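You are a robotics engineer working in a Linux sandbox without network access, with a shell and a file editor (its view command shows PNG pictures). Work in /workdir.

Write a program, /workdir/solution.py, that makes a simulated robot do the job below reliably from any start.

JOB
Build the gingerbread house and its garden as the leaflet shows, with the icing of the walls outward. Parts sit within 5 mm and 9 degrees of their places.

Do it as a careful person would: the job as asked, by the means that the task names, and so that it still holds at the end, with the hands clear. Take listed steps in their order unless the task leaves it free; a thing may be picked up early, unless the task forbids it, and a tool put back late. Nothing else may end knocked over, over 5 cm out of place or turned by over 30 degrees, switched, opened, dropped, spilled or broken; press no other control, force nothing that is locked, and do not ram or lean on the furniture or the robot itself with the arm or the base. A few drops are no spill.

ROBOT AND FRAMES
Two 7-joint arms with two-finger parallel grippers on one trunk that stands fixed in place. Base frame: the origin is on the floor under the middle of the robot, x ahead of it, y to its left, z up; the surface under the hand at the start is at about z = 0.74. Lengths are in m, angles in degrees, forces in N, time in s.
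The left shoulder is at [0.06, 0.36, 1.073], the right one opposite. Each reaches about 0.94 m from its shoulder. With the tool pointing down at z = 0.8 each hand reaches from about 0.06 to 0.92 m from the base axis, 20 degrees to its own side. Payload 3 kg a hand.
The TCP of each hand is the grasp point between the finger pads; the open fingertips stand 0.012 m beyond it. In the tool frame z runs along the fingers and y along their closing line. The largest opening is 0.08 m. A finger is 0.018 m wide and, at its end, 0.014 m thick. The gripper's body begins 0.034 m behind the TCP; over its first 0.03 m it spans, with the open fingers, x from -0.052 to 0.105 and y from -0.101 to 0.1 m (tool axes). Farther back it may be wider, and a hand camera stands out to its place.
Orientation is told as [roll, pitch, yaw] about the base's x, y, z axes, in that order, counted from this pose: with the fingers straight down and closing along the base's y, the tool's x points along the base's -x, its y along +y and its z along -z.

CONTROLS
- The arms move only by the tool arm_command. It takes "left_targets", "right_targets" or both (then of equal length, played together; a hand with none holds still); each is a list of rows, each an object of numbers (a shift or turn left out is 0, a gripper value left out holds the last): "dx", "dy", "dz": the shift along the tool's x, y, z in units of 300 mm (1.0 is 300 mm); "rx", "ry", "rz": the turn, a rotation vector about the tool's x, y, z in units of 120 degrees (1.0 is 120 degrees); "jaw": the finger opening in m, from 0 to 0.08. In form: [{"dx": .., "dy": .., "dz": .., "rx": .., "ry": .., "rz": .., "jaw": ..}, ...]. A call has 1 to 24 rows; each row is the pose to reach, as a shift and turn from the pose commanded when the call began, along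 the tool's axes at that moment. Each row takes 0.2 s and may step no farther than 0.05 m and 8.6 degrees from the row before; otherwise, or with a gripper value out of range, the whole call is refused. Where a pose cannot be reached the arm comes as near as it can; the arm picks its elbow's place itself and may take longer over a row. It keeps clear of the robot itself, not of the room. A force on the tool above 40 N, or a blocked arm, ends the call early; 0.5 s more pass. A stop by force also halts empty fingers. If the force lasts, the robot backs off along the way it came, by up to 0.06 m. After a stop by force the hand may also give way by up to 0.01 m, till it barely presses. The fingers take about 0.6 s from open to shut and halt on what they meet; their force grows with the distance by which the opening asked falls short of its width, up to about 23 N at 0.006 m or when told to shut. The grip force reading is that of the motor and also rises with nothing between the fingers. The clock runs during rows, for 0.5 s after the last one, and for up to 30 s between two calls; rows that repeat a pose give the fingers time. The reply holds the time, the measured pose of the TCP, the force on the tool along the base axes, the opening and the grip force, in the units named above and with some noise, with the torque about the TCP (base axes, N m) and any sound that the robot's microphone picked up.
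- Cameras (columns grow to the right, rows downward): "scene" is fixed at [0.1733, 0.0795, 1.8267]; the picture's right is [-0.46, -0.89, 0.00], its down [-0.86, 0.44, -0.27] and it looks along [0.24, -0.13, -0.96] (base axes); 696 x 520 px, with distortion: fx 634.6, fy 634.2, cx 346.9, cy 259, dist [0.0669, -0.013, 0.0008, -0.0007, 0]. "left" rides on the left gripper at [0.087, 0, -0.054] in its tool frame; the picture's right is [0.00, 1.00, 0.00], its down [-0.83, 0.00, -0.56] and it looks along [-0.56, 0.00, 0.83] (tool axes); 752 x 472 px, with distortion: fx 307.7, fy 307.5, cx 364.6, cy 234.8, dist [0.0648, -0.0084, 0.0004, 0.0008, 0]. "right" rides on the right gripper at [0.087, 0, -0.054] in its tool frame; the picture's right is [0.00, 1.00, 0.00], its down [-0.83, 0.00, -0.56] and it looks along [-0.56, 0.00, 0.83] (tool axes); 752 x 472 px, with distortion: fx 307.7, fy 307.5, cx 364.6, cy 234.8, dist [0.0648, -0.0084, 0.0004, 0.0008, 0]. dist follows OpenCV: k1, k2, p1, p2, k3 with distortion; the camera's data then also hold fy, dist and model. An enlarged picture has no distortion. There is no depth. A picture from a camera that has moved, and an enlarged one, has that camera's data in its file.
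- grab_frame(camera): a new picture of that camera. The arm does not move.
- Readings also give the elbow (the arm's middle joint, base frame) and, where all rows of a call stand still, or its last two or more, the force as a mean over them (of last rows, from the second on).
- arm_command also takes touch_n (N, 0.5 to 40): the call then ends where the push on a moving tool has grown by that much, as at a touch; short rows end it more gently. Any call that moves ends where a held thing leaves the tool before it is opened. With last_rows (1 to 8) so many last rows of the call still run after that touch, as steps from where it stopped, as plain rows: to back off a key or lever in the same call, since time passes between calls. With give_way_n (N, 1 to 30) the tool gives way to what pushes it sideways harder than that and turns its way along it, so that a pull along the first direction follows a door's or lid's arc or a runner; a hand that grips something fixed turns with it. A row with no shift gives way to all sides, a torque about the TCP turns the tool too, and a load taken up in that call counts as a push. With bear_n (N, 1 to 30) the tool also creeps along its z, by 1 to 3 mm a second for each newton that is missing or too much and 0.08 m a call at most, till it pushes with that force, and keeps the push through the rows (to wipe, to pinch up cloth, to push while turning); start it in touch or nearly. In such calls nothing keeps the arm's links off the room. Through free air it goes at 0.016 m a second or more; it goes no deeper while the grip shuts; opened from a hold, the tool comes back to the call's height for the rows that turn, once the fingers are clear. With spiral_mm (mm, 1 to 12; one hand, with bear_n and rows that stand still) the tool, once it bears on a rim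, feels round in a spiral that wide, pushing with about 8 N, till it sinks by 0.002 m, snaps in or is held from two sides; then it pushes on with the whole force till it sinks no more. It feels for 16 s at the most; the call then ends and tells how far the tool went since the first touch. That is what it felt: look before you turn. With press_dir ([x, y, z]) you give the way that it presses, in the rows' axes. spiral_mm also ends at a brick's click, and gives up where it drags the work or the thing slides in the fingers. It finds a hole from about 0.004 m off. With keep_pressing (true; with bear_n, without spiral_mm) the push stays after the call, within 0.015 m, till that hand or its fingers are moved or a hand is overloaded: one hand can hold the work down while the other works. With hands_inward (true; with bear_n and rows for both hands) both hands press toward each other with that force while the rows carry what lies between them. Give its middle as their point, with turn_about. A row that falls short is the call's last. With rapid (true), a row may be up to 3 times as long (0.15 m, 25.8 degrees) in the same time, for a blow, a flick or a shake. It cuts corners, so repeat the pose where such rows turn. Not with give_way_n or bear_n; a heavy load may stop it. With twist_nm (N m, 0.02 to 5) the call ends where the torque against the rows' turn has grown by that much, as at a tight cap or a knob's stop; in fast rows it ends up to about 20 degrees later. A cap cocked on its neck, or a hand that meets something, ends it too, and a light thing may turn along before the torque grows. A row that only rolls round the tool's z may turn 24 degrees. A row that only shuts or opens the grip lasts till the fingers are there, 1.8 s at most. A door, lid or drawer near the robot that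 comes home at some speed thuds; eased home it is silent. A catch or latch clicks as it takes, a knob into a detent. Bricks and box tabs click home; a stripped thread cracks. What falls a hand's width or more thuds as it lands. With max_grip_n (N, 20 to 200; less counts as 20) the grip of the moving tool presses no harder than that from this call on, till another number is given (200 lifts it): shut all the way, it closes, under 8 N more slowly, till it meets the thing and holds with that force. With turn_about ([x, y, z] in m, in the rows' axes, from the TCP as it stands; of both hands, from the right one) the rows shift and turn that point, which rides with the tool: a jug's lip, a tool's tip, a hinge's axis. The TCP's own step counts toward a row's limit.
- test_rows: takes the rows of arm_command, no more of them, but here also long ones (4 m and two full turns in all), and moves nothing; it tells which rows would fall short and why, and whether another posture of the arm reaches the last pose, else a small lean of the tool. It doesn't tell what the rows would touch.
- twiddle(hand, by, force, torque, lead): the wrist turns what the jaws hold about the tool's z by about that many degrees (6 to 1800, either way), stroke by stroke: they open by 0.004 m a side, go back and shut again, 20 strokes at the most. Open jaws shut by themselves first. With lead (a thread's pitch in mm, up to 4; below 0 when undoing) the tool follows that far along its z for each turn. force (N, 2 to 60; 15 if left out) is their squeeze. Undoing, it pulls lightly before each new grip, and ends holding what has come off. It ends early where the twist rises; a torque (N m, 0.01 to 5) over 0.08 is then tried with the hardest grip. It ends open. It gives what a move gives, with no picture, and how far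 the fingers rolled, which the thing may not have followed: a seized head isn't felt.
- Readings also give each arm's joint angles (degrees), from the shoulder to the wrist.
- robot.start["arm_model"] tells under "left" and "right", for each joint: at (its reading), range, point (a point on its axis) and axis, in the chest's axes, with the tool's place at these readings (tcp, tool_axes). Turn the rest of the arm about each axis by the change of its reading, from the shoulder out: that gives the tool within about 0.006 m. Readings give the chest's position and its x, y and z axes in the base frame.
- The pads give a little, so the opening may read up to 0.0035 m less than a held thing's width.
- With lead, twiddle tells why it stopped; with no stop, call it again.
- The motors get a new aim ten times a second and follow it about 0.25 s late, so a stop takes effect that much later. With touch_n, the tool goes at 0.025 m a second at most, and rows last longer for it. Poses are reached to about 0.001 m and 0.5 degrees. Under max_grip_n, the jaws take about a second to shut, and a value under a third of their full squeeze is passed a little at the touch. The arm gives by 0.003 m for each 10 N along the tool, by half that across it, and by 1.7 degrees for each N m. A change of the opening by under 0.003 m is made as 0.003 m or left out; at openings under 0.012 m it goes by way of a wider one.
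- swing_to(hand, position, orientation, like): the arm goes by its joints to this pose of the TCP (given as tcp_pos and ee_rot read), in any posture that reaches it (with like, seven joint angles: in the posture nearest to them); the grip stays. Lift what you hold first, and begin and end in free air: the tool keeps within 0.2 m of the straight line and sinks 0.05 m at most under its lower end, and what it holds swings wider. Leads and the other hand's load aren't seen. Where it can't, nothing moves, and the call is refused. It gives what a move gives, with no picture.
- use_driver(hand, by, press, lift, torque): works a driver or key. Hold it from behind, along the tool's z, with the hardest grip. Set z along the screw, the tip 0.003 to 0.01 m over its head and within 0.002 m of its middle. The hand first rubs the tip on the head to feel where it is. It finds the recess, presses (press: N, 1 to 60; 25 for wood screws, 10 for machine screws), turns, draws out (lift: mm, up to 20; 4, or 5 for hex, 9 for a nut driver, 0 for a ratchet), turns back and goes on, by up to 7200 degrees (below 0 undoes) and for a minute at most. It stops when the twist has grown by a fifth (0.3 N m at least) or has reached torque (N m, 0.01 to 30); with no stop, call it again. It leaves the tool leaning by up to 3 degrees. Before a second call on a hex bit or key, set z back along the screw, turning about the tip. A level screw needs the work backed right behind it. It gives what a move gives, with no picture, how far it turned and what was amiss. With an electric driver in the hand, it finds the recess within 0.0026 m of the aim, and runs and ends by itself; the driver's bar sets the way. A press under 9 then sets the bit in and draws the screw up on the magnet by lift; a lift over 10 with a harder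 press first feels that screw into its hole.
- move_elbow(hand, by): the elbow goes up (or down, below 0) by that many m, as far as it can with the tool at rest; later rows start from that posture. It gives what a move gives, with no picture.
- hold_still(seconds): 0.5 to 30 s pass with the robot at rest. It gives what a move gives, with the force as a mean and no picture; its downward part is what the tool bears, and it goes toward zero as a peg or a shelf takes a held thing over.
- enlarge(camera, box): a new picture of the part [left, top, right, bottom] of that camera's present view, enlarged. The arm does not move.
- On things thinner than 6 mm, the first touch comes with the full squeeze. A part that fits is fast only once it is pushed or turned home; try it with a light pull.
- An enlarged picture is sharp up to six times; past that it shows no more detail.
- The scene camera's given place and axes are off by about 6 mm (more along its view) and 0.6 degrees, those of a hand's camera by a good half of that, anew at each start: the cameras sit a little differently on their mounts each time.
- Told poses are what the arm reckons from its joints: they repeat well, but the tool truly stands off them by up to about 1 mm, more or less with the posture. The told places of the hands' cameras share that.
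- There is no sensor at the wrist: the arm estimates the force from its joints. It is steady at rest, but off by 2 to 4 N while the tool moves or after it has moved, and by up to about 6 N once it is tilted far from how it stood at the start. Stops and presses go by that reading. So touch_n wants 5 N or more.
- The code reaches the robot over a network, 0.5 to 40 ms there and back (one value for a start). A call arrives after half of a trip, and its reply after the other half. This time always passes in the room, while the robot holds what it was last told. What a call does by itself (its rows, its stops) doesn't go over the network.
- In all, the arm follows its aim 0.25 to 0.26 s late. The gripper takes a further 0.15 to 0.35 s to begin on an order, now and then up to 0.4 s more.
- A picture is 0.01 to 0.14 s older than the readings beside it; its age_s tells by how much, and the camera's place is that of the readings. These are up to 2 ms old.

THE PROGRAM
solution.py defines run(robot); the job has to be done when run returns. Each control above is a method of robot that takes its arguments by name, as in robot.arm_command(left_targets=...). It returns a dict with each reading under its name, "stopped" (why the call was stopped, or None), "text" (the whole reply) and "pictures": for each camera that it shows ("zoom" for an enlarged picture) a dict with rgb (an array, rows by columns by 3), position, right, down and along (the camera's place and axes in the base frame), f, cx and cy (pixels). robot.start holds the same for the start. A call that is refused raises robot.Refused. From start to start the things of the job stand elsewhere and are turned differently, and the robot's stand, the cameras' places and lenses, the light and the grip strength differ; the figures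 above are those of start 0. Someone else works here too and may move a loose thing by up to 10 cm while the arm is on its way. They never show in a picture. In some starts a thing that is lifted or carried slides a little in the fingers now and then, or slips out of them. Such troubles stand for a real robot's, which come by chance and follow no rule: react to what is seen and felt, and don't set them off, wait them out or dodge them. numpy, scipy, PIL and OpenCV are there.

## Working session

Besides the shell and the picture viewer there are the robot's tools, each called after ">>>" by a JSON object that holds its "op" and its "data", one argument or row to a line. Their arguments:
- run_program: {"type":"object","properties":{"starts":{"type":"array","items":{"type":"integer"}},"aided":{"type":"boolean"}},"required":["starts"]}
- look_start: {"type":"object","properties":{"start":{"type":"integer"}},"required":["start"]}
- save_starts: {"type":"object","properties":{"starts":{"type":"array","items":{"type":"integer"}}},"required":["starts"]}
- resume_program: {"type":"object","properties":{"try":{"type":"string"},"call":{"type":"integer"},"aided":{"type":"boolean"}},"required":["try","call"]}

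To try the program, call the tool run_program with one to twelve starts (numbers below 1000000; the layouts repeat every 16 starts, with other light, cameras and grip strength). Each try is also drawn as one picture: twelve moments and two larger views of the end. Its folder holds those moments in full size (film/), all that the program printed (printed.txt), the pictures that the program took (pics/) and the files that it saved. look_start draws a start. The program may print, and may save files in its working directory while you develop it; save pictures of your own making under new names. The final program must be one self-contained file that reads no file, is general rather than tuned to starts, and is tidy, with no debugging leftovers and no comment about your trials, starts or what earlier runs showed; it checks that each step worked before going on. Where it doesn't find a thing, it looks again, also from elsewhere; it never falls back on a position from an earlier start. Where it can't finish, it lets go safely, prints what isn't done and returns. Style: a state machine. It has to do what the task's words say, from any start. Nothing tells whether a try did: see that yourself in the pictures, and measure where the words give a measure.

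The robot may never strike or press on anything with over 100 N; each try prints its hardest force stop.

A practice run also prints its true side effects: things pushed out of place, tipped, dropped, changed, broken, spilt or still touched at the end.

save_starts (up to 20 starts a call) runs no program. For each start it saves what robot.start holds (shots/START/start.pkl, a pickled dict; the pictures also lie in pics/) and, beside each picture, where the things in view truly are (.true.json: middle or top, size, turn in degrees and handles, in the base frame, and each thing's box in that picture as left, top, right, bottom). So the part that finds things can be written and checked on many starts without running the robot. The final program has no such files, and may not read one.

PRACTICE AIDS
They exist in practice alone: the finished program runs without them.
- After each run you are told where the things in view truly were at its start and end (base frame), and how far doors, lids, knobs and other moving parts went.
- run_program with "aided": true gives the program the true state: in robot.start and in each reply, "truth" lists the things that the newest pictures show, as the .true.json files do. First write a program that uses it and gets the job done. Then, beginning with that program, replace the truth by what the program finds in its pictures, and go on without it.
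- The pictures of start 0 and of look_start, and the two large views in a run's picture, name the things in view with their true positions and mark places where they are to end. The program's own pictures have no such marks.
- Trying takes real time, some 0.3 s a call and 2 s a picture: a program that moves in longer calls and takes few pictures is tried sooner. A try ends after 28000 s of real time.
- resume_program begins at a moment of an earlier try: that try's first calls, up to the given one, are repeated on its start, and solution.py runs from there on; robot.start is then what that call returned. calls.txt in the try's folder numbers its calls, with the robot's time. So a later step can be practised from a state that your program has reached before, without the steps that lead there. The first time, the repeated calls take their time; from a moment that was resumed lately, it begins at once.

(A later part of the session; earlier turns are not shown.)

```bash
cd /workdir; cat dev/src/60_plan.py; cat dev/src/50_arm.py | head -5
```

```text
# ------------------------------------------------------------------------------------- planning

# The room left between the part and each open finger, how far the tool stands off the part's middle, and the cost.
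# A loose part in a tight place may be gripped off its middle: the fingers nudge it there.
GAPS = ((7, 0, 0), (4, 0, 0.4), (2.5, 0, 1.2))
WIDE_GAPS = ((14, 0, 0), (9, 0, 1.5))
NUDGES = ((4, 2.8, 1.8), (4, -2.8, 1.8), (3, 4, 3.5), (3, -4, 3.5))

Stance = namedtuple("Stance", "cost tool way gap drop joints", defaults=(0, 0, None))
Plan = namedtuple("Plan", "cost arm hold pick target relay", defaults=(None,))
Drag = namedtuple("Drag", "arm stance push shift")
Relay = namedtuple("Relay", "tool joints onward")


class Relief:
    """The height of the scene over each square millimetre.  A hand clear of it is also clear on its way up.

    That way is given as the shift for each millimetre of height; it may lean, to lead out from under the eaves.
    """

    CORNER, SIZE = np.array([100, -850]), (1700, 950)
    MARGINS = (0.6, 1, 2, 3, 5, 8, 24)
    FINGERS = np.vstack([moved(body.pose, FINGER.skin) for body in hand_bodies(np.eye(4), 0)[1:]])
    SIDES = np.repeat([0.5, -0.5], len(FINGER.skin))

    def __init__(self, bodies, table, way=UP):
        self.table, self.way, self.known = table, way, {}
        height = np.full(self.SIZE, table, np.float32)
        for body in bodies:
            for corners, planes in zip(body.shape.pieces, body.shape.planes):
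                cells = self.cells(moved(body.pose, corners))
                (x0, y0), (x1, y1) = cells.min(0), cells.max(0) + 1
                x, y = np.meshgrid(np.arange(x0, x1) + self.CORNER[0], np.arange(y0, y1) + self.CORNER[1])
                starts = moved(inverse(body.pose), np.stack([x, y, 0 * x + table], -1))
                enter, leave = crossing(planes, starts, way @ body.pose[:3, :3])
                height[y0:y1, x0:x1] = np.maximum(height[y0:y1, x0:x1], np.where(enter < leave, table + leave, 0))
        self.levels, grown = [], 0
        for margin in self.MARGINS:
            for _ in range(grown, int(margin)):
                grown += 1
                height = cv2.dilate(height, cv2.getStructuringElement(cv2.MORPH_RECT if grown % 2 == 0 else cv2.MORPH_CROSS, (3, 3)))
            self.levels.append(height.ravel())

    def cells(self, points):
        feet = points[..., :2] - (points[..., 2:] - self.table) * self.way[:2] if self.way[:2].any() else points[..., :2]
        return np.clip(feet - self.CORNER + 0.5, 0, np.subtract(self.SIZE[::-1], 1)).astype(int)

    def height(self, points):
        return self.levels[0][self.cells(points) @ (1, self.SIZE[1])]

    def clearance(self, points, most=8):
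        """For each set of points, the margin by which it stands clear; below zero where it does not."""
        cells = self.cells(points)
        cells = cells[..., 1] * self.SIZE[1] + cells[..., 0]
        return np.max([np.minimum((points[..., 2] - level[cells]).min(-1), margin)
                       for margin, level in zip(self.MARGINS, self.levels) if margin <= most], 0)

    def hand_clearance(self, tools, openings):
        """The same for a hand at each of some poses; its body needs more room than its fingers."""
        spans = np.reshape(openings, (-1, 1, 1)) * tools[:, None, :3, 1]
        room = np.minimum(self.clearance(moved(tools, self.FINGERS[::6]) + spans * self.SIDES[::6, None], 0.6),
                          self.clearance(moved(tools, PALM.corners), 0.6))
        free = np.flatnonzero(room > 0)
        for some in np.split(free, range(100, free.size, 100)) if free.size else ():
            room[some] = np.minimum(self.clearance(moved(tools[some], self.FINGERS) + spans[some] * self.SIDES[:, None]),
                                    self.clearance(moved(tools[some], PALM.skin)) * 1.25 - 2)
        return room

    def stances(self, tools, widths, drops, gaps, turn=None):
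        """The best way to stand at each of these poses with the fingers open, after its number; the cheapest first."""
        widths, least, best = np.broadcast_to(widths, len(tools)), np.zeros(len(tools)), {}
        index = np.flatnonzero((tools[:, 2, 2] < -0.35) & (np.abs(tools[:, 2, 1]) < 0.62))
        least[index[self.clearance(moved(raised(tools[index], drops[-1][0]), PALM.skin[::9]), 0.6) > 0]] = np.inf
        for (drop, drop_cost), (gap, aside, gap_cost) in itertools.product(drops, gaps):
            index = np.flatnonzero(least > drop_cost + gap_cost)
            if not index.size:
                continue
            poses, openings = tools[index] @ frame((0, aside, 0)), widths[index] + 2 * gap
            room = self.hand_clearance(raised(poses, drop), openings)
            askew = (np.abs(poses[:, :3, 1] @ self.way) > 0.08) & (room > 0)
            if askew.any():
                room[askew] = np.minimum(room[askew], self.hand_clearance(
                    backed_off(raised(poses[askew], drop), self.way), openings[askew]))
            if turn is not None:
                room = np.minimum(room, self.hand_clearance(turn @ poses, widths[index]))
            for k, pose, cost in zip(index, poses, tightness(room) + drop_cost + gap_cost):
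                if cost < least[k]:
                    least[k] = cost
                    best[k] = Stance(cost + (angle(pose[:3, 2], -UP) / 50) ** 2 + norm(self.way - UP), pose, self.way, gap, drop)
        return sorted(best.items(), key=lambda entry: entry[1].cost)

    def pickings(self, part, grips, gaps=None):
        """Those of the holds by which the part can be taken where it is, each with its stances."""
        poses, found = levelled(part.kind, part.pose) @ part.kind.spins, {}
        tools = (poses @ np.reshape([hold.tool for hold in grips], (-1, 1, 4, 4))).reshape(-1, 4, 4)
        widths = np.repeat([hold.width for hold in grips], len(poses))
        for k, stance in self.stances(tools, widths, ((0, 0),), gaps or (GAPS if part.slab else GAPS + NUDGES)):
            found.setdefault(k // len(poses), []).append(stance)
        return [(grips[k], stances) for k, stances in found.items()]

    def placings(self, kind, grip, width, target):
        """The stances for setting down a part that is held with the tool at grip in its frame."""
        key = grip.tobytes(), target
            tools, turn = levelled(kind, target.pose) @ kind.spins @ grip, target.entry if target.turn else None
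            self.known[key] = [stance for _, stance in self.stances(tools, width, target.drops, GAPS, turn)]

    def crowding(self, points, floor):
        """How closely things stand round the points; the farther off they are, the taller they have to be to count."""
        ring = turned([(radius, 0) for radius in (12, 25, 45, 70, 100)], 16)
        crowded = ramp(self.height(points[:, None] + ring) - floor - np.minimum(norm(ring) / 2, 32), -6, 6)
        return np.sqrt(crowded.mean(0)).mean()


def tightness(room):
    """The cost of passing things at this distance."""
    return np.where(room >= 0.9, 6 / np.maximum(room, 0.9) - 0.75, np.inf)


def backed_off(tool, way):
    """The tool drawn back from a grip, as nearly along the way up as the open fingers allow."""
    closing = tool[..., :3, 1]
    return shifted(tool, 18 * unit(way - closing * (closing @ way)[..., None]))


def contacts(part, push):
    """Poses of the tool, drawn at random, from which the shut fingers would meet the part on a short move along push.

    Each comes with a cost, which grows as the contact lies off the part's middle or depends on the aim.
    """
    random, middle = np.random.default_rng(0), part.marks.mean(0)
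    yaws, tilts, rolls = random.uniform((0, 0, 0), (360, 60, 360), (3000, 3)).T
    turns = Rotation.from_euler("ZYZ", np.c_[yaws, tilts, rolls], degrees=True).as_rotvec(degrees=True)
    tools = twist(np.c_[random.choice(part.marks, len(turns)), turns]) @ DOWN @ frame((0, 0, -12))
    tips = Relief.FINGERS[Relief.FINGERS[:, 2] > -8]
    tools = shifted(tools, np.outer(np.abs(tools[:, 2, :2]) @ (9, 14.5), UP))
    downward = twist(np.r_[middle, 90 * np.cross(UP, push)]) @ frame(-middle)
    own, fingers = Relief([Body(part.shape, downward @ part.pose)], 0), moved(downward @ tools, tips)
    gaps = np.array([fingers[..., 2] - own.height(fingers + miss) for miss in [0 * UP, *turned([(2.5, 0)], 4)]])
    touching = gaps[0] < gaps[0].min(1, keepdims=True) + 1.5
    levers = norm((np.einsum("tp,tpk->tk", touching, fingers) / touching.sum(1)[:, None] - middle)[:, :2])
    costs = levers / (12 if push[2] else 6) + 1.5 * np.ptp(gaps.min(2), axis=0) + (tilts / 45) ** 2
    good = (costs < 8) & (gaps[0].min(1) < 100)
    return shifted(tools, np.outer(gaps[0].min(1) - 5, push))[good], costs[good]


class Planner:
    """Chooses postures, grips, ways and viewpoints for an arm among the things of a scene."""

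    BALL = unit(np.vstack([turned([(1, 0), (0.8, -0.6), (0.4, -0.9)], 8), -UP]))
    HAND = np.array([(0, -65, -70), (0, 0, -70), (0, 65, -70), (85, 0, -65), (0, 0, 0), (0, 0, 55.0)])
    LIFTS = (0, 35, 70, 110, 160, 220, 290)
    WAYPOINTS = ((430, 330, 1130, 0), (350, 540, 1120, 20), (480, 150, 1120, -45), (480, 300, 1080, 80), (420, 300, 1100, -100))

    def __init__(self, arm, relief):
        self.arm, self.chain, self.relief, self.known = arm, arm.chain, relief, {}
        self.others = None

    def hand_points(self):
        """Points on the hand and on what it holds, in the tool's frame."""
        load = [Body(self.arm.load.kind.shape, self.arm.held)] if self.arm.load else []
        return np.vstack([moved(body.pose, body.shape.skin[::2]) for body in hand_bodies(np.eye(4), self.arm.opening) + load])

    def outline(self, chain, joints):
        """The balls of an arm and of its hand."""
        centres, radii = chain.spheres(joints)
        return (np.concatenate([centres, moved(chain.forward(joints)[0], self.HAND)], 1),
                np.r_[radii, 55, 55, 55, 35, 55, 55])

    def slack(self, joints, of_other=False):
        """By how much the arm in each posture keeps farther than it must off the scene, the trunk and the other arm."""
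        centres, radii = self.outline(self.chain, joints)
        points = (centres[:, :, None] + radii[:, None, None] * self.BALL)[:, :-len(self.HAND)].reshape(len(joints), -1, 3)
        slacks = [self.relief.clearance(points) - 8, (norm(centres[..., :2]) - radii - 130).min(1),
                  (centres[:, 4:, 0] - radii[4:] - 110).min(1)]
        if of_other:
            other = self.arm.other
            others, sizes = self.outline(other.chain, other.joints[None] if self.others is None else self.others)
            slacks.append((norm(centres[:, None, :, None] - others[:, None]) - radii[:, None] - sizes - 25).min((1, 2, 3)))
        return np.minimum(np.array(slacks).T, 0)

    def is_free(self, joints):
        return joints is not None and not self.slack(joints[None]).any()

    def posture(self, tool, lift=0.0, of_other=False):
        """The cost and the joint angles of the best posture for the pose from which the tool can also rise, or None."""
        joints, reached = self.chain.solve(tool, np.vstack([self.chain.SEEDS, self.arm.joints]), True)
        joints = joints[reached & ~self.slack(joints, of_other).any(1)]
        costs = self.chain.strain(joints) + norm(joints - self.arm.joints) / 400
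        for k in np.argsort(costs)[:4]:
            above = self.chain.follow(joints[k], raised(tool, lift)) if lift else joints[k]
            if above is not None:
                return costs[k] + max(self.chain.strain(above) - self.chain.strain(joints[k]), 0), joints[k]
        return None

    def best_stance(self, stances, bound=np.inf):
        """The stance that is cheapest with its posture and the mishaps near it counted, or None."""
        best = None
        for stance in stances:
            if stance.cost >= bound:
                break
            tool = raised(stance.tool, stance.drop)
            key = tuple(np.round(np.r_[tool[:3, :3].ravel() * 12, tool[:3, 3] / 60]))
                self.known[key] = self.posture(tool, 130)
            if self.known[key]:
                mishaps = sum(norm(offset(tool, other) / (30, 30, 30, 25, 25, 25)) < 1 for other in self.arm.mishaps)
                cost = stance.cost + 0.5 * self.known[key][0] + 2.5 * mishaps
                joints = self.chain.follow(self.known[key][1], tool) if cost < bound else None
                if self.is_free(joints) and all(self.is_free(self.chain.follow(joints, raised(tool, lift))) for lift in (45, 90, 130)):
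                    bound, best = cost, stance._replace(cost=cost, joints=joints)
        return best

    def plan(self, kind, pickings, target, bound=np.inf):
        """The cheapest way to bring a part to the target with one of the holds by which it can be taken, or None."""
        options, best = [], None
        for hold, pick in pickings:
            if hold.cost + pick[0].cost < bound and (place := self.relief.placings(kind, hold.tool, hold.width, target)):
                options.append((hold.cost + pick[0].cost + place[0].cost, hold, pick, place))
        for least, hold, pick, place in sorted(options, key=lambda option: option[0]):
            if least >= bound:
                break
            pick = self.best_stance(pick, bound - hold.cost - place[0].cost)
            place = pick and self.best_stance(place, bound - hold.cost - pick.cost)
            if place:
                bound = hold.cost + pick.cost + place.cost
                best = Plan(bound, self.arm, hold, pick, target)
        return best

    def way(self, origin, goal):
        """From one posture to another: how far to rise first, and the postures before and after the swing; or None."""
        points = self.hand_points()

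        def ends(joints):
            tool = self.chain.forward(joints[None])[0][0]
            for lift in self.LIFTS:
                joints = self.chain.follow(joints, raised(tool, lift)) if lift else joints
                if joints is None:
                    return
                if self.relief.clearance(moved(raised(tool, lift), points), 24) >= 18:
                    yield lift, joints

        least = np.minimum(1.2 * self.slack(origin[None], True), (0, -20, -20, 0))
        for (rise, start), (_, end) in sorted(itertools.product(ends(origin), ends(goal)), key=lambda p: p[0][0] + p[1][0]):
            path = np.linspace(start, end, 5 + int(np.abs(end - start).max() / 2.5))
            if ((self.relief.clearance(moved(self.chain.forward(path)[0], points), 24) >= 15).all()
                    and (self.slack(path, True) >= least).all()):
                return rise, start, end
        return None

    def routes(self, goal):
        """The chains of ways that lead to a posture: the direct one, and those by way of a high pose."""
        if direct := self.way(self.arm.joints, goal):
            yield [direct]
        for x, y, z, yaw in self.WAYPOINTS:
            if via := self.posture(frame((x, y * self.arm.side, z), rz=yaw * self.arm.side) @ DOWN, of_other=True):
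                if (second := self.way(via[1], goal)) and (first := self.way(self.arm.joints, via[1])):
                    yield [first, second]

    def legs(self, start, end):
        """The postures at which to break a swing so that the tool keeps near straight lines."""
        places = self.chain.forward(np.linspace(start, end, 9))[0][:, :3, 3]
        bow = norm(places - np.linspace(places[0], places[-1], 9)).max()
        if bow < 110 and places[:, 2].min() > places[[0, -1], 2].min() - 25 and np.abs(end - start).max() < 130:
            return [end]
        return self.legs(start, (start + end) / 2) + self.legs((start + end) / 2, end)

    def travel(self, goal, route):
        """Brings the tool to the goal: up, across by swings of the joints, and down.  Returns whether it could."""
        for rise, start, end in route:
            if rise and not self.arm.reach(raised(self.arm.tool, rise)):
                return False
            if not all(self.arm.swing(posture) for posture in self.legs(start, end)):
                return False
        return norm(offset(self.arm.tool, goal)) <= 6 or self.arm.reach(goal, 5, touch=12)

    def go(self, tool, insist=True):
        """Travels to a pose in the best posture for it.  Returns whether there was a way.

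        If it insists, it also tries from higher up, and then from farther off the trunk.
        """
        posture = self.posture(tool, of_other=True)
        for rise, ahead in ((0, 0), (60, 0), (120, 90))[:3 if insist else 1] if posture else ():
            if rise and self.arm.tool[2, 3] < tool[2, 3] + 200:
                self.arm.glide(raised(self.arm.tool, rise), 10)
            if ahead and self.arm.tool[0, 3] < 430:
                self.arm.glide(shifted(self.arm.tool, (ahead, 0, 0)), 5, touch=10)
            if self.visit([(tool, posture[1])]):
                return True
        return False

    def visit(self, stops):
        """Travels to the first of some poses with postures to which there is a way.  Returns whether there was one."""
        return any(self.travel(tool, route) for tool, joints in stops[:5] for route in self.routes(joints))

    def aimed(self, point, distance, yaw, slant):
        """The tool's pose at which its camera looks at the point, from a slant off the vertical."""
        tool = frame(ry=angle(self.arm.mount[:3, 2], UP) - slant, rz=yaw) @ DOWN
        camera = tool @ self.arm.mount
        return shifted(tool, point - distance * camera[:3, 2] - camera[:3, 3])

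    def viewpoints(self, point, distances, slants, worth, yaws=range(0, 360, 30)):
        """Reachable poses for a look at the point, with their postures, the best first by what each camera is worth."""
        tools = np.array([self.aimed(point, *choice) for choice in itertools.product(distances, yaws, slants)])
        tools = tools[self.relief.clearance(moved(tools, self.hand_points()), 24) >= 20]
        costs = [norm(tool[:3, 3] - point) / 250 - worth(self.arm.camera(tool)) for tool in tools]
        found = []
        for k in np.argsort(costs):
            if len(found) > 2 and costs[k] > found[0][0]:
                break
            if posture := self.posture(tools[k], of_other=True):
                found = sorted(found + [(costs[k] + 0.25 * posture[0], tools[k], posture[1])], key=lambda entry: entry[0])
        return [entry[1:] for entry in found]


def levelled(kind, pose):
    """The pose; of a round part, the one of its equal poses in which its y axis lies level."""
    if len(kind.spins) <= 2 or abs(pose[2, 2]) > 0.99:
        return pose
    return pose @ frame(rz=heading(pose[2, :2]))


class Target:
    """Where to set a part down: its pose, the slab that takes it, how deep it goes in and how high it may be let go.

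    A target with a step is the part's place in the house.
    """

    def __init__(self, pose, slab=None, depth=0, drops=((0.8, 0), (2, 1), (4, 2)), step=None):
        self.slab, self.depth, self.drops, self.step = slab, depth, drops, step
        self.local = inverse(slab.pose) @ pose if slab else pose
        self.turn = step.entry_turn if step else 0

    @property
    def pose(self):
        return self.slab.pose @ self.local if self.slab else self.local

    @property
    def mouth(self):
        """The point over the target at the height of its slab's top."""
        return np.r_[self.pose[:2, 3], self.slab.pose[2, 3]]

    @property
    def entry(self):
        """The motion that lifts the part from its place to where it is turned straight on its way down."""
        middle = frame(self.pose[:3, 3])
        return raised(middle @ frame(rz=self.turn), self.depth + 12) @ inverse(middle)


# ----------------------------------------------------------------------------------------- arms

class Setback(Exception):
```

```bash
cd /workdir; sed -n 1,300p dev/src/65_world.py
```

```text
# ---------------------------------------------------------------------------------------- world

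class World:
    """What is believed about the things on the table, and the looks that keep the belief true."""

    TABLE = ((150, 950), (-750, 750))
    OVERLOOKS = ((480, 240, 1120), (400, 300, 1200), (560, 200, 1180))
    GAUGE_VIEWS = ((0, 0), (45, 39), (-45, 44), (-135, 34), (-90, 4), (-90, 35), (90, 30))
    STANDING = (1.5, 1.5, 0.5, 1.5, 1.0, 1.5)

    def __init__(self, rig):
        self.rig, self.arms = rig, rig.arms
        self.base, self.rack, self.board = self.slabs = [Body(BASE), Body(RACK), Body(BOARD)]
        self.parts, self.leaflets, self.table = [], [], 740.0

    def scene(self, *without):
        return [body for body in self.slabs + self.parts if body.pose is not None and body not in without]

    def unbuilt(self):
        return [part for part in self.parts if part.step is None]

    def waiting(self):
        """The parts that are in sight, not held and not yet built in."""
        return [part for part in self.unbuilt() if part.pose is not None and all(part is not arm.load for arm in self.arms)]

    def floor(self, points):
        return ground(points, self.slabs, self.table)

    def relief(self, *without, extra=(), way=UP):
        beside = [] if self.rack.pose is None else [Body(NEIGHBOURS, self.rack.pose)]
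        return Relief([*self.scene(*without), *self.leaflets, *beside, *extra], self.table, way)

    def planner(self, arm):
        return Planner(arm, self.relief(arm.load))

    def nearest_arms(self, point):
        return self.arms if point[1] > self.base.centre[1] else self.arms[::-1]

    def shift(self, slab, pose):
        """Believes the slab to be at the pose, with all that stands in it."""
        for part in self.scene(*self.slabs):
            if part.slab is slab:
                part.pose = pose @ inverse(slab.pose) @ part.pose
        slab.pose = pose

    def park(self, arm):
        """Takes the arm out of the way, up and to its own side; the other one first if that is the only way."""
        for insist, mover in ((False, arm), (False, arm.other), (True, arm), (True, arm.other), (True, arm)):
            rest = frame((350, 540 * mover.side, 1120), rz=20 * mover.side) @ DOWN
            if (norm(offset(mover.tool, rest)) < 20 or self.planner(mover).go(rest, insist)) and mover is arm:
                return
        raise Setback(f"no free way for the {arm.name} arm")

    def bring(self, arm, tool, joints):
        """Travels with an arm, after taking the other one away if it stands in the way."""
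        planner = self.planner(arm)
        if planner.slack(joints[None], True).any() or not planner.way(arm.joints, joints):
            self.park(arm.other)
        if not planner.visit([(tool, joints)]):
            self.park(arm.other)
            if not planner.go(tool):
                raise Setback(f"no free way for the {arm.name} arm")

    def overlook(self):
        """Views from high above, and the rough poses of the base, the rack and the board in them."""
        views, known = [], self.base.pose is not None
        yaws = heading(self.base.pose[:3, 0]) + np.arange(-45, 46, 3) if known else range(0, 360, 3)
        for x, y, z in self.OVERLOOKS:
            for arm in self.arms:
                self.planner(arm).go(frame((x, y * arm.side, z), ry=20) @ DOWN)
            views += [arm.look() for arm in self.arms]
            base = match_template(views, WHITE, self.table + BASE_HEIGHT, slab_template(BASE), self.TABLE, 4, yaws)
            trays = match_template(views, WOOD | GINGER, self.table + TRAY_HEIGHT, slab_template(RACK), self.TABLE, 4,
                                   range(-180, 0, 3), 2)
            found = base + sorted(trays, key=lambda peak: -peak[1][1, 3])
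            if min(score for score, _ in found) > (0.15 if known else 0.3):
                return views, [fit(Body(slab.shape, pose), views, [], SLIDING, (12, 6, 4)).pose
                               for slab, (_, pose) in zip(self.slabs, found)]
        raise Setback("the base, the rack and the board were not all found")

    def recheck(self):
        """Looks whether the base, the rack or the board has been moved, and follows it.  Returns whether one has."""
        moves = [(slab, pose) for slab, pose in zip(self.slabs, self.overlook()[1])
                 if norm(offset(slab.pose, pose) / (6, 6, 20, 9, 9, 2.5)) > 1]
        for slab, pose in moves:
            self.shift(slab, pose)
        for slab, _ in moves:
            self.sweep(slab.centre, self.waiting())
        return bool(moves)

    def gauge(self, arm):
        """Views of the empty base from several sides, each with the base's fit in it."""
        shots, planner = [], self.planner(arm)
        for yaw, slant in self.GAUGE_VIEWS:
            tool = planner.aimed(self.base.pose[:3, 3], 270, yaw * arm.side, slant)
            if len(shots) < 5 and planner.go(tool):
                view = arm.look()
                found = fit(self.base, [view], [], (10, 10, 8, 0.7, 0.7, 3), (12, 6, 3))
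                found = fit(Body(BASE, found.pose), [view], [], FREE, (2, 1.5))
                if found.quality > 0.4:
                    shots.append((view, found))
        if len(shots) < 3:
            raise Setback(f"the {arm.name} camera did not see the base well")
        return shots

    def survey(self):
        """Finds the slabs, calibrates the cameras on the base and then finds the leaflets and the parts."""
        self.parts = []
        views, (self.base.pose, self.rack.pose, self.board.pose) = self.overlook()
        views = dict(zip(views, itertools.cycle(self.arms)))
        back = moved(self.base.pose, BASE.corners)[:, 0].max()
        self.leaflets = [Body(LEAFLET, frame((back + 20, y, self.table), rz=-90)) for y in (-460, 0, 460)]
        shots = []
        for arm in self.arms[::-1]:
            self.park(arm.other)
            shots += [(arm, view, found) for view, found in self.gauge(arm)]
        mounts, shifts, self.base.pose = calibrate([(self.arms.index(arm), view.pose, found) for arm, view, found in shots],
                                                   self.base.pose)
        self.table = self.base.pose[2, 3] - BASE_HEIGHT
        self.rack.pose[2, 3] = self.board.pose[2, 3] = self.table + TRAY_HEIGHT
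        views.update({view: arm for arm, view, _ in shots})
        for arm, mount, shift in zip(self.arms, mounts, shifts):
            whites = [view.tint(moved(found.pose, BASE.core * (1, 1, 0))) for by, view, found in shots if by is arm]
            gain = 1 / np.median(whites, 0)
            arm.mount, arm.shift, arm.gain = arm.mount @ mount, arm.shift + shift, arm.gain * gain
            for view in (view for view, by in views.items() if by is arm):
                view.pose, view.rgb, view.maps = shifted(view.pose @ mount, shift), view.rgb * np.float32(gain), {}
        peaks = match_template(list(views), WHITE, self.table, leaflet_template, ((back - 40, 1000), (-700, 900)), 4,
                               range(-130, -50, 2), 2)
        self.leaflets = [Body(LEAFLET, pose) for score, pose in peaks if score > 0.55] or self.leaflets
        for slab, kit in ((self.rack, RACK_PARTS), (self.board, BOARD_PARTS)):
            self.parts += [Part(kind, None if home is None else slab, None if home is None else slab.pose @ home)
                           for kind, home in kit]
        self.sweep(self.rack.centre, self.parts[:len(RACK_PARTS)])
        self.sweep(self.board.centre, self.parts[len(RACK_PARTS):])

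    def sweep(self, place, parts):
        """Looks over a place from three sides, and finds the slab that is nearest to it and the parts anew."""
        slab = min(self.slabs, key=lambda slab: norm(slab.centre - place))
        middle = np.r_[place[:2], slab.pose[2, 3]] + (-20, 25 * (slab is self.board), 0)
        points = middle + box((-120, 0, 120), (-150, 0, 150), (25,))
        views = self.views_of(points, self.scene(), 3, (320,), (5, 30), None)
        self.follow(slab, views, 0 if slab is not self.base else 1)
        self.locate(parts, views, middle)

    def locate(self, parts, views, middle, reach=260):
        """Checks the parts against the views, and searches round the middle for those that are not where they were."""
        def shown(part):
            return sum(view.sees(part.marks, self.scene(part), 8).mean() for view in views) > 1.2

        missed = {}
        for part in parts:
            if part.pose is not None and shown(part):
                found = self.fit_part(part, views)
                if found.quality > (0.25 if part.slab else 0.5):
                    part.pose = found.pose
                else:
                    missed[part], part.pose, part.slab = Part(part.kind, part.slab, part.pose), None, None
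        for part in parts * 2:
            if part.pose is None:
                self.find(part, views, middle, reach)
        for part in parts:
            if part.pose is not None:
                self.face(part, views)
            elif part in missed and not shown(missed[part]):
                part.pose, part.slab = missed[part].pose, missed[part].slab

    def pry(self, part):
        """Looks closely at the spot where there was a trace of a lost part."""
        spot, radius = part.trace, part.shape.radius
        points = spot + box((-radius, 0, radius), (-radius, 0, radius), (8,))
        self.locate([part], self.views_of(points, self.scene(), 3, (230, 290), (12, 30, 48), radius + 60), spot, radius + 30)

    def vacancies(self, kind):
        """The empty places that are meant for parts of a kind, each as its slab and the pose of a part in it."""
        taken = [part.pose[:3, 3] for part in self.scene(*self.slabs) if part.kind is kind]
        kits = (self.rack, RACK_PARTS), (self.board, BOARD_PARTS), (self.base, [step[:2] for step in STEPS])
        places = [(slab, slab.pose @ home) for slab, kit in kits for owner, home in kit if owner is kind and home is not None]
        return [(slab, pose) for slab, pose in places if all(norm(place - pose[:3, 3]) > 10 for place in taken)]

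    def find(self, part, views, middle, reach):
        """Looks for a lost part in the empty places that are meant for it, and then all round the middle."""
        for slab, pose in self.vacancies(part.kind):
            found = self.fit_part(Part(part.kind, slab, pose), views)
            if found.quality > 0.55:
                part.pose, part.slab = found.pose, slab
                return
        if (found := self.discover(part, views, middle, reach)) and found.quality > 0.55:
            part.pose = found.pose
            part.slab = self.holder(part)

    def discover(self, part, views, middle, reach):
        """The best fit of a loose part anywhere round the middle, or None.  A roof panel may lie on its red knob."""
        top = 130 if norm((middle - self.base.centre)[:2]) < 130 else 90
        area = np.r_[middle[:2] - reach, self.table + 3], np.r_[middle[:2] + reach, self.table + top]
        colours, fits, part.trace = list(dict.fromkeys(part.shape.colours)), [], None
        for choice in [colours] + [[GINGER]] * (part.kind is ROOF_PANEL):
            if not any(found.quality > 0.7 for found in fits):
                search = Search(part.kind, choice, views, self.scene(part), self.floor)
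                seeds = search.seeds(area, 6)
                part.trace = seeds[0] if seeds else part.trace
                fits += search.fits(seeds)[:1]
        best = max(fits, key=lambda found: found.quality, default=None)
        return best and self.fit_loose(part, views, best.pose)

    def holder(self, part):
        """The slab in which the part stands, or None."""
        if part.kind.depth > 10 and part.pose[2, 2] > 0.97:
            for slab in self.slabs:
                foot = moved(inverse(slab.pose), part.foot)
                if foot[2] < -7 and (np.abs(foot[:2]) < slab.shape.corners[:, :2].max(0) - 8).all():
                    return slab
        return None

    def face(self, part, views):
        """Believes a wall to be turned round if the views show its icing on the other side."""
        if part.shape in (GABLE, WALL):
            front, back = (sum(view.icing(Body(part.shape, part.pose @ spin), self.scene(part)) for view in views)
                           for spin in part.shape.spins)
            if back > front + 15:
                part.pose = part.pose @ HALF_TURN

    def fit_part(self, part, views):
        """The fit of a part near where it is believed to be, standing in its hole or lying loose."""
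        if part.slab is None:
            return self.fit_loose(part, views, part.pose)
        if not part.kind.depth:
            return self.judge(part, views)
        spread = self.STANDING if part.shape.colours[0] == GINGER else (1.5, 1.5, 0.7, 3, 3, 20)
        return fit(part, views, self.scene(part), spread, axes=part.mouth)

    def fit_loose(self, part, views, pose):
        """The fit of a loose part near a pose.  On the white base, the lollipop's stick has no outline to go by."""
        scene = self.scene(part)
        found = refine(part.kind, slid(part.kind, pose, views, scene), views, scene, self.floor)
        if part.kind is LOLLY and ground(found.pose[:3, 3], [self.base], 0.0):
            flat = shifted(LOLLY.rests[0], (*found.pose[:2, 3], self.base.pose[2, 3]))
            flat = refine(LOLLY, swivelled(flat, views, scene), views, scene, self.floor)
            found = flat if flat.quality > found.quality - 0.1 else found
            return found._replace(pose=swivelled(found.pose, views, scene))
        return found

    def gather(self, views, count, middle, radius, distances, slants, worth, witness=None):
        """Adds views of a place until there are count of them, each from the viewpoint that is then worth most.

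        They are taken by the nearer arm if it can, or else by the witness, a planner for the arm that holds nothing.
        """
        for arm in [witness.arm] if witness else sorted(self.nearest_arms(middle), key=lambda arm: bool(arm.load)):
            if len(views) < count and not witness:
                self.park(arm.other)
            planner = witness or self.planner(arm)
            while len(views) < count and planner.visit(planner.viewpoints(middle, distances, slants, worth)):
                views.append(arm.look(middle if radius else None, radius))

    def views_of(self, points, scene, count, distances, slants, radius):
        """Views that show most of the points, from different sides."""
        views, middle = [], points.mean(0)

        def worth(camera):
            apart = min([angle(middle - camera.origin, middle - view.origin) for view in views], default=0)
            return 4 * camera.sees(points, scene, 8).mean() + 2 * ramp(apart, 0, 60)

        self.gather(views, count, middle, radius, distances, slants, worth)
        if len(views) < 2:
            raise Setback("a place cannot be looked at")
        return views

    def study(self, part):
        """Close views of a part from different sides."""
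        return self.views_of(part.marks, self.scene(part), 2, (210, 270), (15, 35, 50), part.shape.radius + 25)

    def examine(self, part, view, witness=None):
        """Two views, corrected by the base, that add most to what a given view tells about a part; and that view."""
        views, scene, point, told = [view] if view else [], self.scene(part) + self.leaflets, part.foot, {}

        def worth(camera):
            told.update({seen: seen.information(part, scene, point) for seen in views if seen not in told})
            known = np.diag([3.0, 3, 3, 6, 6, 6]) ** 2
            known = inverse(inverse(known) + sum(told.values()) + camera.information(part, scene, point))
            return -1.5 * np.log(np.diag(known) @ (1, 1, 0.4, 0.1, 0.1, 0.05 * (len(part.kind.spins) <= 2)))

        stations = ((300, 380, 460), (45, 57, 68)) if witness else ((230, 300), (20, 40, 58))
        self.gather(views, len(views) + 2, (part.centre + point) / 2, part.shape.radius + 45, *stations, worth, witness)
        for seen in views[bool(view):]:
            self.anchor(seen, point)
        return views[::-1]

    def anchor(self, view, point):
        """Corrects the view's pose by the base as it shows round a point, and returns the correction."""
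        found = fit(self.base, [view], self.scene(self.base), (1, 1, 0.7, 0.03, 0.03, 0.15), (3, 2, 1.5), frame(point))
        correction = self.base.pose @ inverse(found.pose)
        view.pose = correction @ view.pose
        return correction

    def follow(self, slab, views, least=1):
        """Follows a slab that was pushed a little, by more than least.  Returns whether the views show it there."""
        found = fit(slab, views, self.scene(slab), (5, 5, 0.7, 0.03, 0.03, 1.5), (10, 5, 2.5, 1.5))
        change, quality = offset(slab.pose, found.pose), found.quality if len(views) > 1 else found.last
```

```bash
cd /workdir; sed -n 301,560p dev/src/65_world.py
```

```text
        if quality > 0.4 and max(norm(change[:2]) / 2, abs(change[5]) / 0.8) > least:
            self.shift(slab, slab.pose @ frame((*change[:2], 0), rz=change[5]))
        return quality > 0.4

    def judge(self, part, views):
        """The fit of a part that should be built in."""
        scene = self.scene(part)
        if part.pegged:
            return fit_either(part, views, scene, (0.5, 0.5, 1, 1.5, 1.5, 3), (0.7, 0.7, 4, 6, 6, 10), 0.05, part.mouth)
        return fit_either(Body(part.shape, slid(part.kind, part.pose, views, scene)), views, scene,
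                          (0.7, 0.7, 1, 0.8, 0.8, 1.2), (3, 3, 4, 5, 5, 6), 0.2 if part.shape.radius < 20 else 0.08)

    def in_place(self, pose, step, strict):
        """Whether a part at the pose has done the step; strictly, with a margin for the errors of the eye."""
        place = self.base.pose @ step.goal
        shift, turn = difference(step.kind.shape, pose, place)
        return ((shift < 3.8 and turn < 6 if strict else shift < 5 and turn < 9)
                and (len(step.kind.spins) > 1 or pose[:3, 1] @ place[:3, 1] > 0))


class Strategy:
    """Decides by which arm and grip a part is moved, and where it is laid down in between if one grip will not do."""

    def __init__(self, world):
        self.world = world

    def goal(self, step):
        base = self.world.base
        return Target(base.pose @ shifted(step.goal, (step.aside, 0, 0)), base, step.kind.depth, step.kind.drops, step)

    def planners(self, part, relief):
        return [Planner(arm, relief) for arm in self.world.nearest_arms(part.centre)]

    @staticmethod
    def cheapest(planners, kind, pickings, target, bound=np.inf):
        """The best plan of the nearer arm, unless the other has a much better one; or None."""
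        plan = planners[0].plan(kind, pickings, target, bound)
        if not plan or plan.cost > 5:
            return planners[1].plan(kind, pickings, target, plan.cost - 1.5 if plan else bound) or plan
        return plan

    def direct(self, part, target):
        """The plan for bringing the part to the target with one grip, or None."""
        relief = self.world.relief(part)
        return self.cheapest(self.planners(part, relief), part.kind, relief.pickings(part, part.kind.holds), target)

    def ways(self, part):
        """The ways by which a hand may come down to a part: straight and, near the house, leaning away from it."""
        outward = (part.centre - moved(self.world.base.pose, HOUSE))[:2]
        return [UP] + [UP + 0.8 * frame(rz=heading(outward) + yaw)[:3, 0] for yaw in (0, 40, -40) if norm(outward) < 120]

    def pickings(self, part):
        """The part's own holds by which it can be taken; and then a choice of all holds, by all ways."""
        yield self.world.relief(part).pickings(part, part.kind.holds)
        grips, sorts = part.kind.holds + chance_holds(part.kind.shape), {}
        found = [picking for way in self.ways(part) for picking in self.world.relief(part, way=way).pickings(part, grips)]
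        for hold, stances in sorted(found, key=lambda picking: picking[0].cost + picking[1][0].cost):
            sorts.setdefault(tuple(np.round(hold.tool[:3] * (2, 2, 2, 0.04)).ravel()), (hold, stances))
        yield list(sorts.values())[:60]

    def route(self, part, target, shun):
        """The plan for the part's next move toward the target or, with a part to shun, only out of the way; or None."""
        planners = self.planners(part, self.world.relief(part))
        for pickings in filter(None, self.pickings(part)):
            plan = None if shun else self.cheapest(planners, part.kind, pickings, target)
            if not plan or plan.cost > 9:
                if part.kind.depth > 10 and not (shun or part.slab):
                    plan = self.relay(planners, part, pickings, target, plan.cost if plan else np.inf) or plan
                if part.detours < 7 and (part.pegged or not (plan and plan.relay)):
                    plan = self.detour(planners, part, pickings, target, shun, plan.cost + 1 if plan else np.inf) or plan
            if plan:
                return plan
        return None

    def shelves(self, part, rest, shun):
        """Targets at which the part could be set on the board, the roomiest first; shun is a part to keep away from."""
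        board, others = self.world.board, [other for other in self.world.waiting() if other is not part]
        spots = moved(board.pose, box(range(-90, 91, 15), range(-120, 121, 15), (0,)))
        room = np.full(len(spots), 100.0)
        for other in others:
            tall = other is shun or other.marks[:, 2].max() > board.pose[2, 3] + 35
            room = np.minimum(room, norm(spots[:, None, :2] - other.marks[:, :2]).min(1) - 40 * tall)
        room -= norm(spots - board.centre) / 5
        relief, rest = self.world.relief(part), shifted(rest, -moved(rest, part.shape.centre) * (1, 1, 0))
        yaws, used = range(0, 360, 360 if len(part.kind.spins) > 2 and rest[2, 2] > 0.99 else 45), []
        for spot in spots[np.argsort(-room)]:
            if len(used) < 4 and all(norm(spot - other) >= 55 for other in used):
                poses = np.array([frame(spot, rz=heading(board.pose[:3, 0]) + yaw) @ rest for yaw in yaws])
                points = moved(poses, part.shape.skin)
                fits = ((np.abs(moved(inverse(board.pose), points)[..., :2]) < (112, 147)).all((1, 2))
                        & (relief.clearance(points + 9 * UP) >= 8))
                used += [spot] * bool(fits.any())
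                yield from map(Target, poses[fits])

    def refuge(self, arm, width, origin, tried):
        """Where the held part can be put down again: in the hole that it came from, on the board, or where it lay."""
        part, planner = arm.load, self.world.planner(arm)
        shelves = (self.shelves(part, rest, None) for rest in part.layings())
        for stage in itertools.chain([origin] if origin.slab and not tried else [], *shelves, [origin]):
            if planner.best_stance(planner.relief.placings(part.kind, inverse(arm.held), width, stage)):
                return stage
        raise Setback("there is no place to put the part down")

    def detour(self, planners, part, pickings, target, shun, bound):
        """The plan for setting the part down so that it is easy to bring to the target from there; or None.

        It is set on the board or, if it is pegged and due, stood in its own hole at another turn.
        Where no stage leads on at once, it may still be worth bringing the part out into the open.
        """
        kind, relief, best = part.kind, planners[0].relief, None
        usable = [hold for hold in kind.holds if relief.placings(kind, hold.tool, hold.width, target)]
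        dead_end = 30 if shun or not part.slab else np.inf
        for rank, rest in enumerate(part.layings() if usable or shun else ()):
            steady = rank < len(kind.layings or kind.rests)
            if (best and bound < 30) or (not steady and (best or bound < dead_end)):
                break
            stages = list(self.shelves(part, rest, shun))
            if part.pegged and not (shun or part.slab or rank):
                stages += [Target(target.pose @ frame(rz=yaw), target.slab, target.depth, target.drops)
                           for yaw in range(45, 360 // len(kind.spins), 45)]
            for stage in stages:
                plan = self.cheapest(planners, kind, pickings, stage, bound)
                if not plan or (best and bound < 30 and best.cost < plan.cost + 0.5 and not stage.slab
                                and norm(best.target.pose[:3, 3] - stage.pose[:3, 3]) > 50):
                    continue
                onward = relief.pickings(Part(kind, stage.slab, stage.pose), usable * steady)
                onward = self.cheapest(planners, kind, onward, target, bound - plan.cost)
                total = plan.cost + (onward.cost if onward else dead_end + 4 * rank)
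                if total < bound:
                    bound, best = total, plan
        return best

    def relay(self, planners, part, pickings, target, bound):
        """The plans of two hands: one lifts a fallen part and offers it upright, the other takes it on.  Or None."""
        world, best = self.world, None
        for giver, taker in (planners, planners[::-1]):
            slab = world.rack if taker.arm.side > 0 else world.board
            for (hold, stances), yaw in itertools.product(pickings, range(0, 360, 30)):
                pose = frame((*slab.centre[:2], world.table + 230), rz=yaw)
                tool = pose @ hold.tool
                if tool[1, 2] * taker.arm.side < 0.8 or tool[2, 0] > 0 or hold.cost + stances[0].cost >= bound:
                    continue
                pick, posture = giver.best_stance(stances), giver.posture(tool)
                if pick and posture:
                    cost = 3 + hold.cost + pick.cost + posture[0] / 2
                    beside = Relief(hand_bodies(tool, hold.width), world.table)
                    takings = beside.pickings(Part(part.kind, slab, pose), part.kind.holds, WIDE_GAPS)
                    if onward := taker.plan(part.kind, takings, target, bound - cost):
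                        bound = cost + onward.cost
                        best = Plan(bound, giver.arm, hold, pick, target, Relay(tool, posture[1], onward))
        return best

    def within_reach(self, part, *without, extra=(), bound=11):
        """Whether the part could be gripped by one of its own holds, with some things taken away and others added."""
        relief = self.world.relief(part, *without, extra=extra)
        planners = self.planners(part, relief)
        return any(planner.best_stance(stances, bound - hold.cost)
                   for hold, stances in relief.pickings(part, part.kind.holds) for planner in planners)

    def obstacle(self, part):
        """The loose or pegged part that has to be moved before this one can be gripped or else dragged; or None."""
        near = sorted((other for other in self.world.waiting()
                       if other is not part and other.detours < 2 and other.slab is not self.world.rack),
                      key=lambda other: norm(other.centre - part.centre) + 100 * (other.kind is CANDY_CANE))[:5]
        for frees, counts in ((self.within_reach, (1, 2, 3)), (self.drag, (0, 1))):
            for group in itertools.chain(*(itertools.combinations(near, count) for count in counts)):
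                if frees(part, *group) and (not group or any(map(self.within_reach, group))):
                    return next(filter(self.within_reach, group), None)
        return None

    def slides(self, part, *without):
        """The straight paths along the ground after which a part would be easier to grip, each after what it gains.

        The part may turn and sway a little to get past things, and may go down a step.
        A path has to gain at its last two stations, since a pushed part lags behind.
        """
        world, relief, marks = self.world, self.world.relief(part, *without), part.marks
        fixed = world.relief(part, *without, *(other for other in world.waiting() if not other.slab))
        middle, fallen = marks.mean(0), part.tipped(1)
        skin, grips = moved(part.pose, part.shape.skin) - middle, part.kind.holds[::1 + len(part.kind.holds) // 90]
        front = min(middle[0], *(moved(slab.pose, slab.shape.corners)[:, 0].min() - 30 for slab in world.slabs))
        yaws = [heading(slab.pose[:3, 0]) + yaw for slab in world.slabs for yaw in range(0, 360, 90)
                if norm(slab.centre - middle) < 220]

        def overlap(poses):
            points = moved(poses, skin)
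            return (fixed.height(points) > points[..., 2] + 2.5).sum(-1)

        def trouble(pose, lying):
            pickings = relief.pickings(Part(part.kind, None, lying), grips)
            return (min([14] + [hold.cost + stances[0].cost for hold, stances in pickings])
                    + 15 * relief.crowding(moved(pose, marks - middle), world.floor(pose[:3, 3])))

        at_first, sunk = trouble(frame(middle), part.pose), overlap(frame(middle))
        for yaw in [*range(0, 360, 20), *yaws]:
            path, pose, before = np.outer(range(8, 150, 8), frame(rz=yaw)[:3, 0]), frame(middle), np.inf
            sways = sorted(itertools.product((0, 2, -2, 4, -4), (0, 5, -5)), key=lambda sway: norm(sway))
            for count, shift in enumerate(path, 1):
                poses = np.array([shifted(pose, path[0] + side / 8 * np.cross(UP, path[0])) @ frame(rz=turn) for side, turn in sways])
                fits = np.flatnonzero(overlap(poses) <= sunk)
                if not fits.size or middle[0] + shift[0] < front or norm((pose := poses[fits[0]])[:3, 3] - middle - shift) > 14:
                    break
                if count == 1 or count % 2 == 0:
                    floor = world.floor(pose[:3, 3])
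                    after = trouble(pose, raised(pose, floor - middle[2]) @ fallen) + 3 * (floor < world.floor(middle) - 5)
                    gain, before = at_first - max(before, after) - count / 12, after
                    if gain > 0:
                        yield gain, path[:count]

    def drag(self, part, *without):
        """How the shut fingers can slide a part free, by a push on its side or else pressed on its top; or None."""
        world, best, bound = self.world, None, np.inf
        slides = [] if part.slab else sorted(self.slides(part, *without), key=lambda slide: -slide[0])
        reliefs = [(world.relief(part, *without, way=way), world.relief(*without, way=way)) for way in self.ways(part)]
        planners = self.planners(part, reliefs[0][0])

        @cache
        def starts(*push):
            tools, costs = contacts(part, np.array(push))
            found = []
            for relief, with_part in reliefs:
                room = relief.hand_clearance(shifted(tools, 5 * np.array(push)), 0)
                index = np.argsort(costs + tightness(room))[:min(150, (room >= 0.9).sum())]
                if index.size and (index := index[with_part.hand_clearance(tools[index], 0) >= 0.9][:60]).size:
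                    found.append((relief, tools[index], costs[index] + norm(relief.way - UP) - 3 * push[2], room[index]))
            return found

        for gain, path in slides:
            for push in (unit(path[0]), -UP) if 1 - gain < bound else ():
                for relief, tools, costs, room in starts(*push):
                    if (costs + tightness(room)).min() - gain >= bound:
                        continue
                    least = np.min([room, *(relief.hand_clearance(shifted(tools, 5 * push + shift), 0) for shift in path)], 0)
                    totals = costs + tightness(least) - gain
                    stances = [Stance(totals[k], tools[k], relief.way) for k in np.argsort(totals)]
                    for planner in planners:
                        if stance := planner.best_stance(stances, bound - 0.5):
                            best, bound = Drag(planner.arm, stance, push, path[-1]), stance.cost
        return best

    def hindrance(self, step, needed):
        """A loose part to move before the step, as it lies on the base or would be hard to grip afterwards; or None."""
        world, built = self.world, Body(step.kind.shape, self.goal(step).pose)
        loose = [part for part in world.waiting() if not part.slab]
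        for part in loose:
            if part is needed or part.detours > 1:
                continue
            if ground(part.centre, [world.base], 0.0):
                return part
            if (part.kind is step.kind or part.detours or norm(part.centre - built.centre) > 220
                    or self.within_reach(part, *loose, extra=[built], bound=7)):
                continue
            if self.within_reach(part, *loose, bound=7) or (
                    not self.within_reach(part, *loose, extra=[built])
                    and (self.within_reach(part, *loose) or not self.within_reach(part, *world.waiting()))):
                return part
        return None
```

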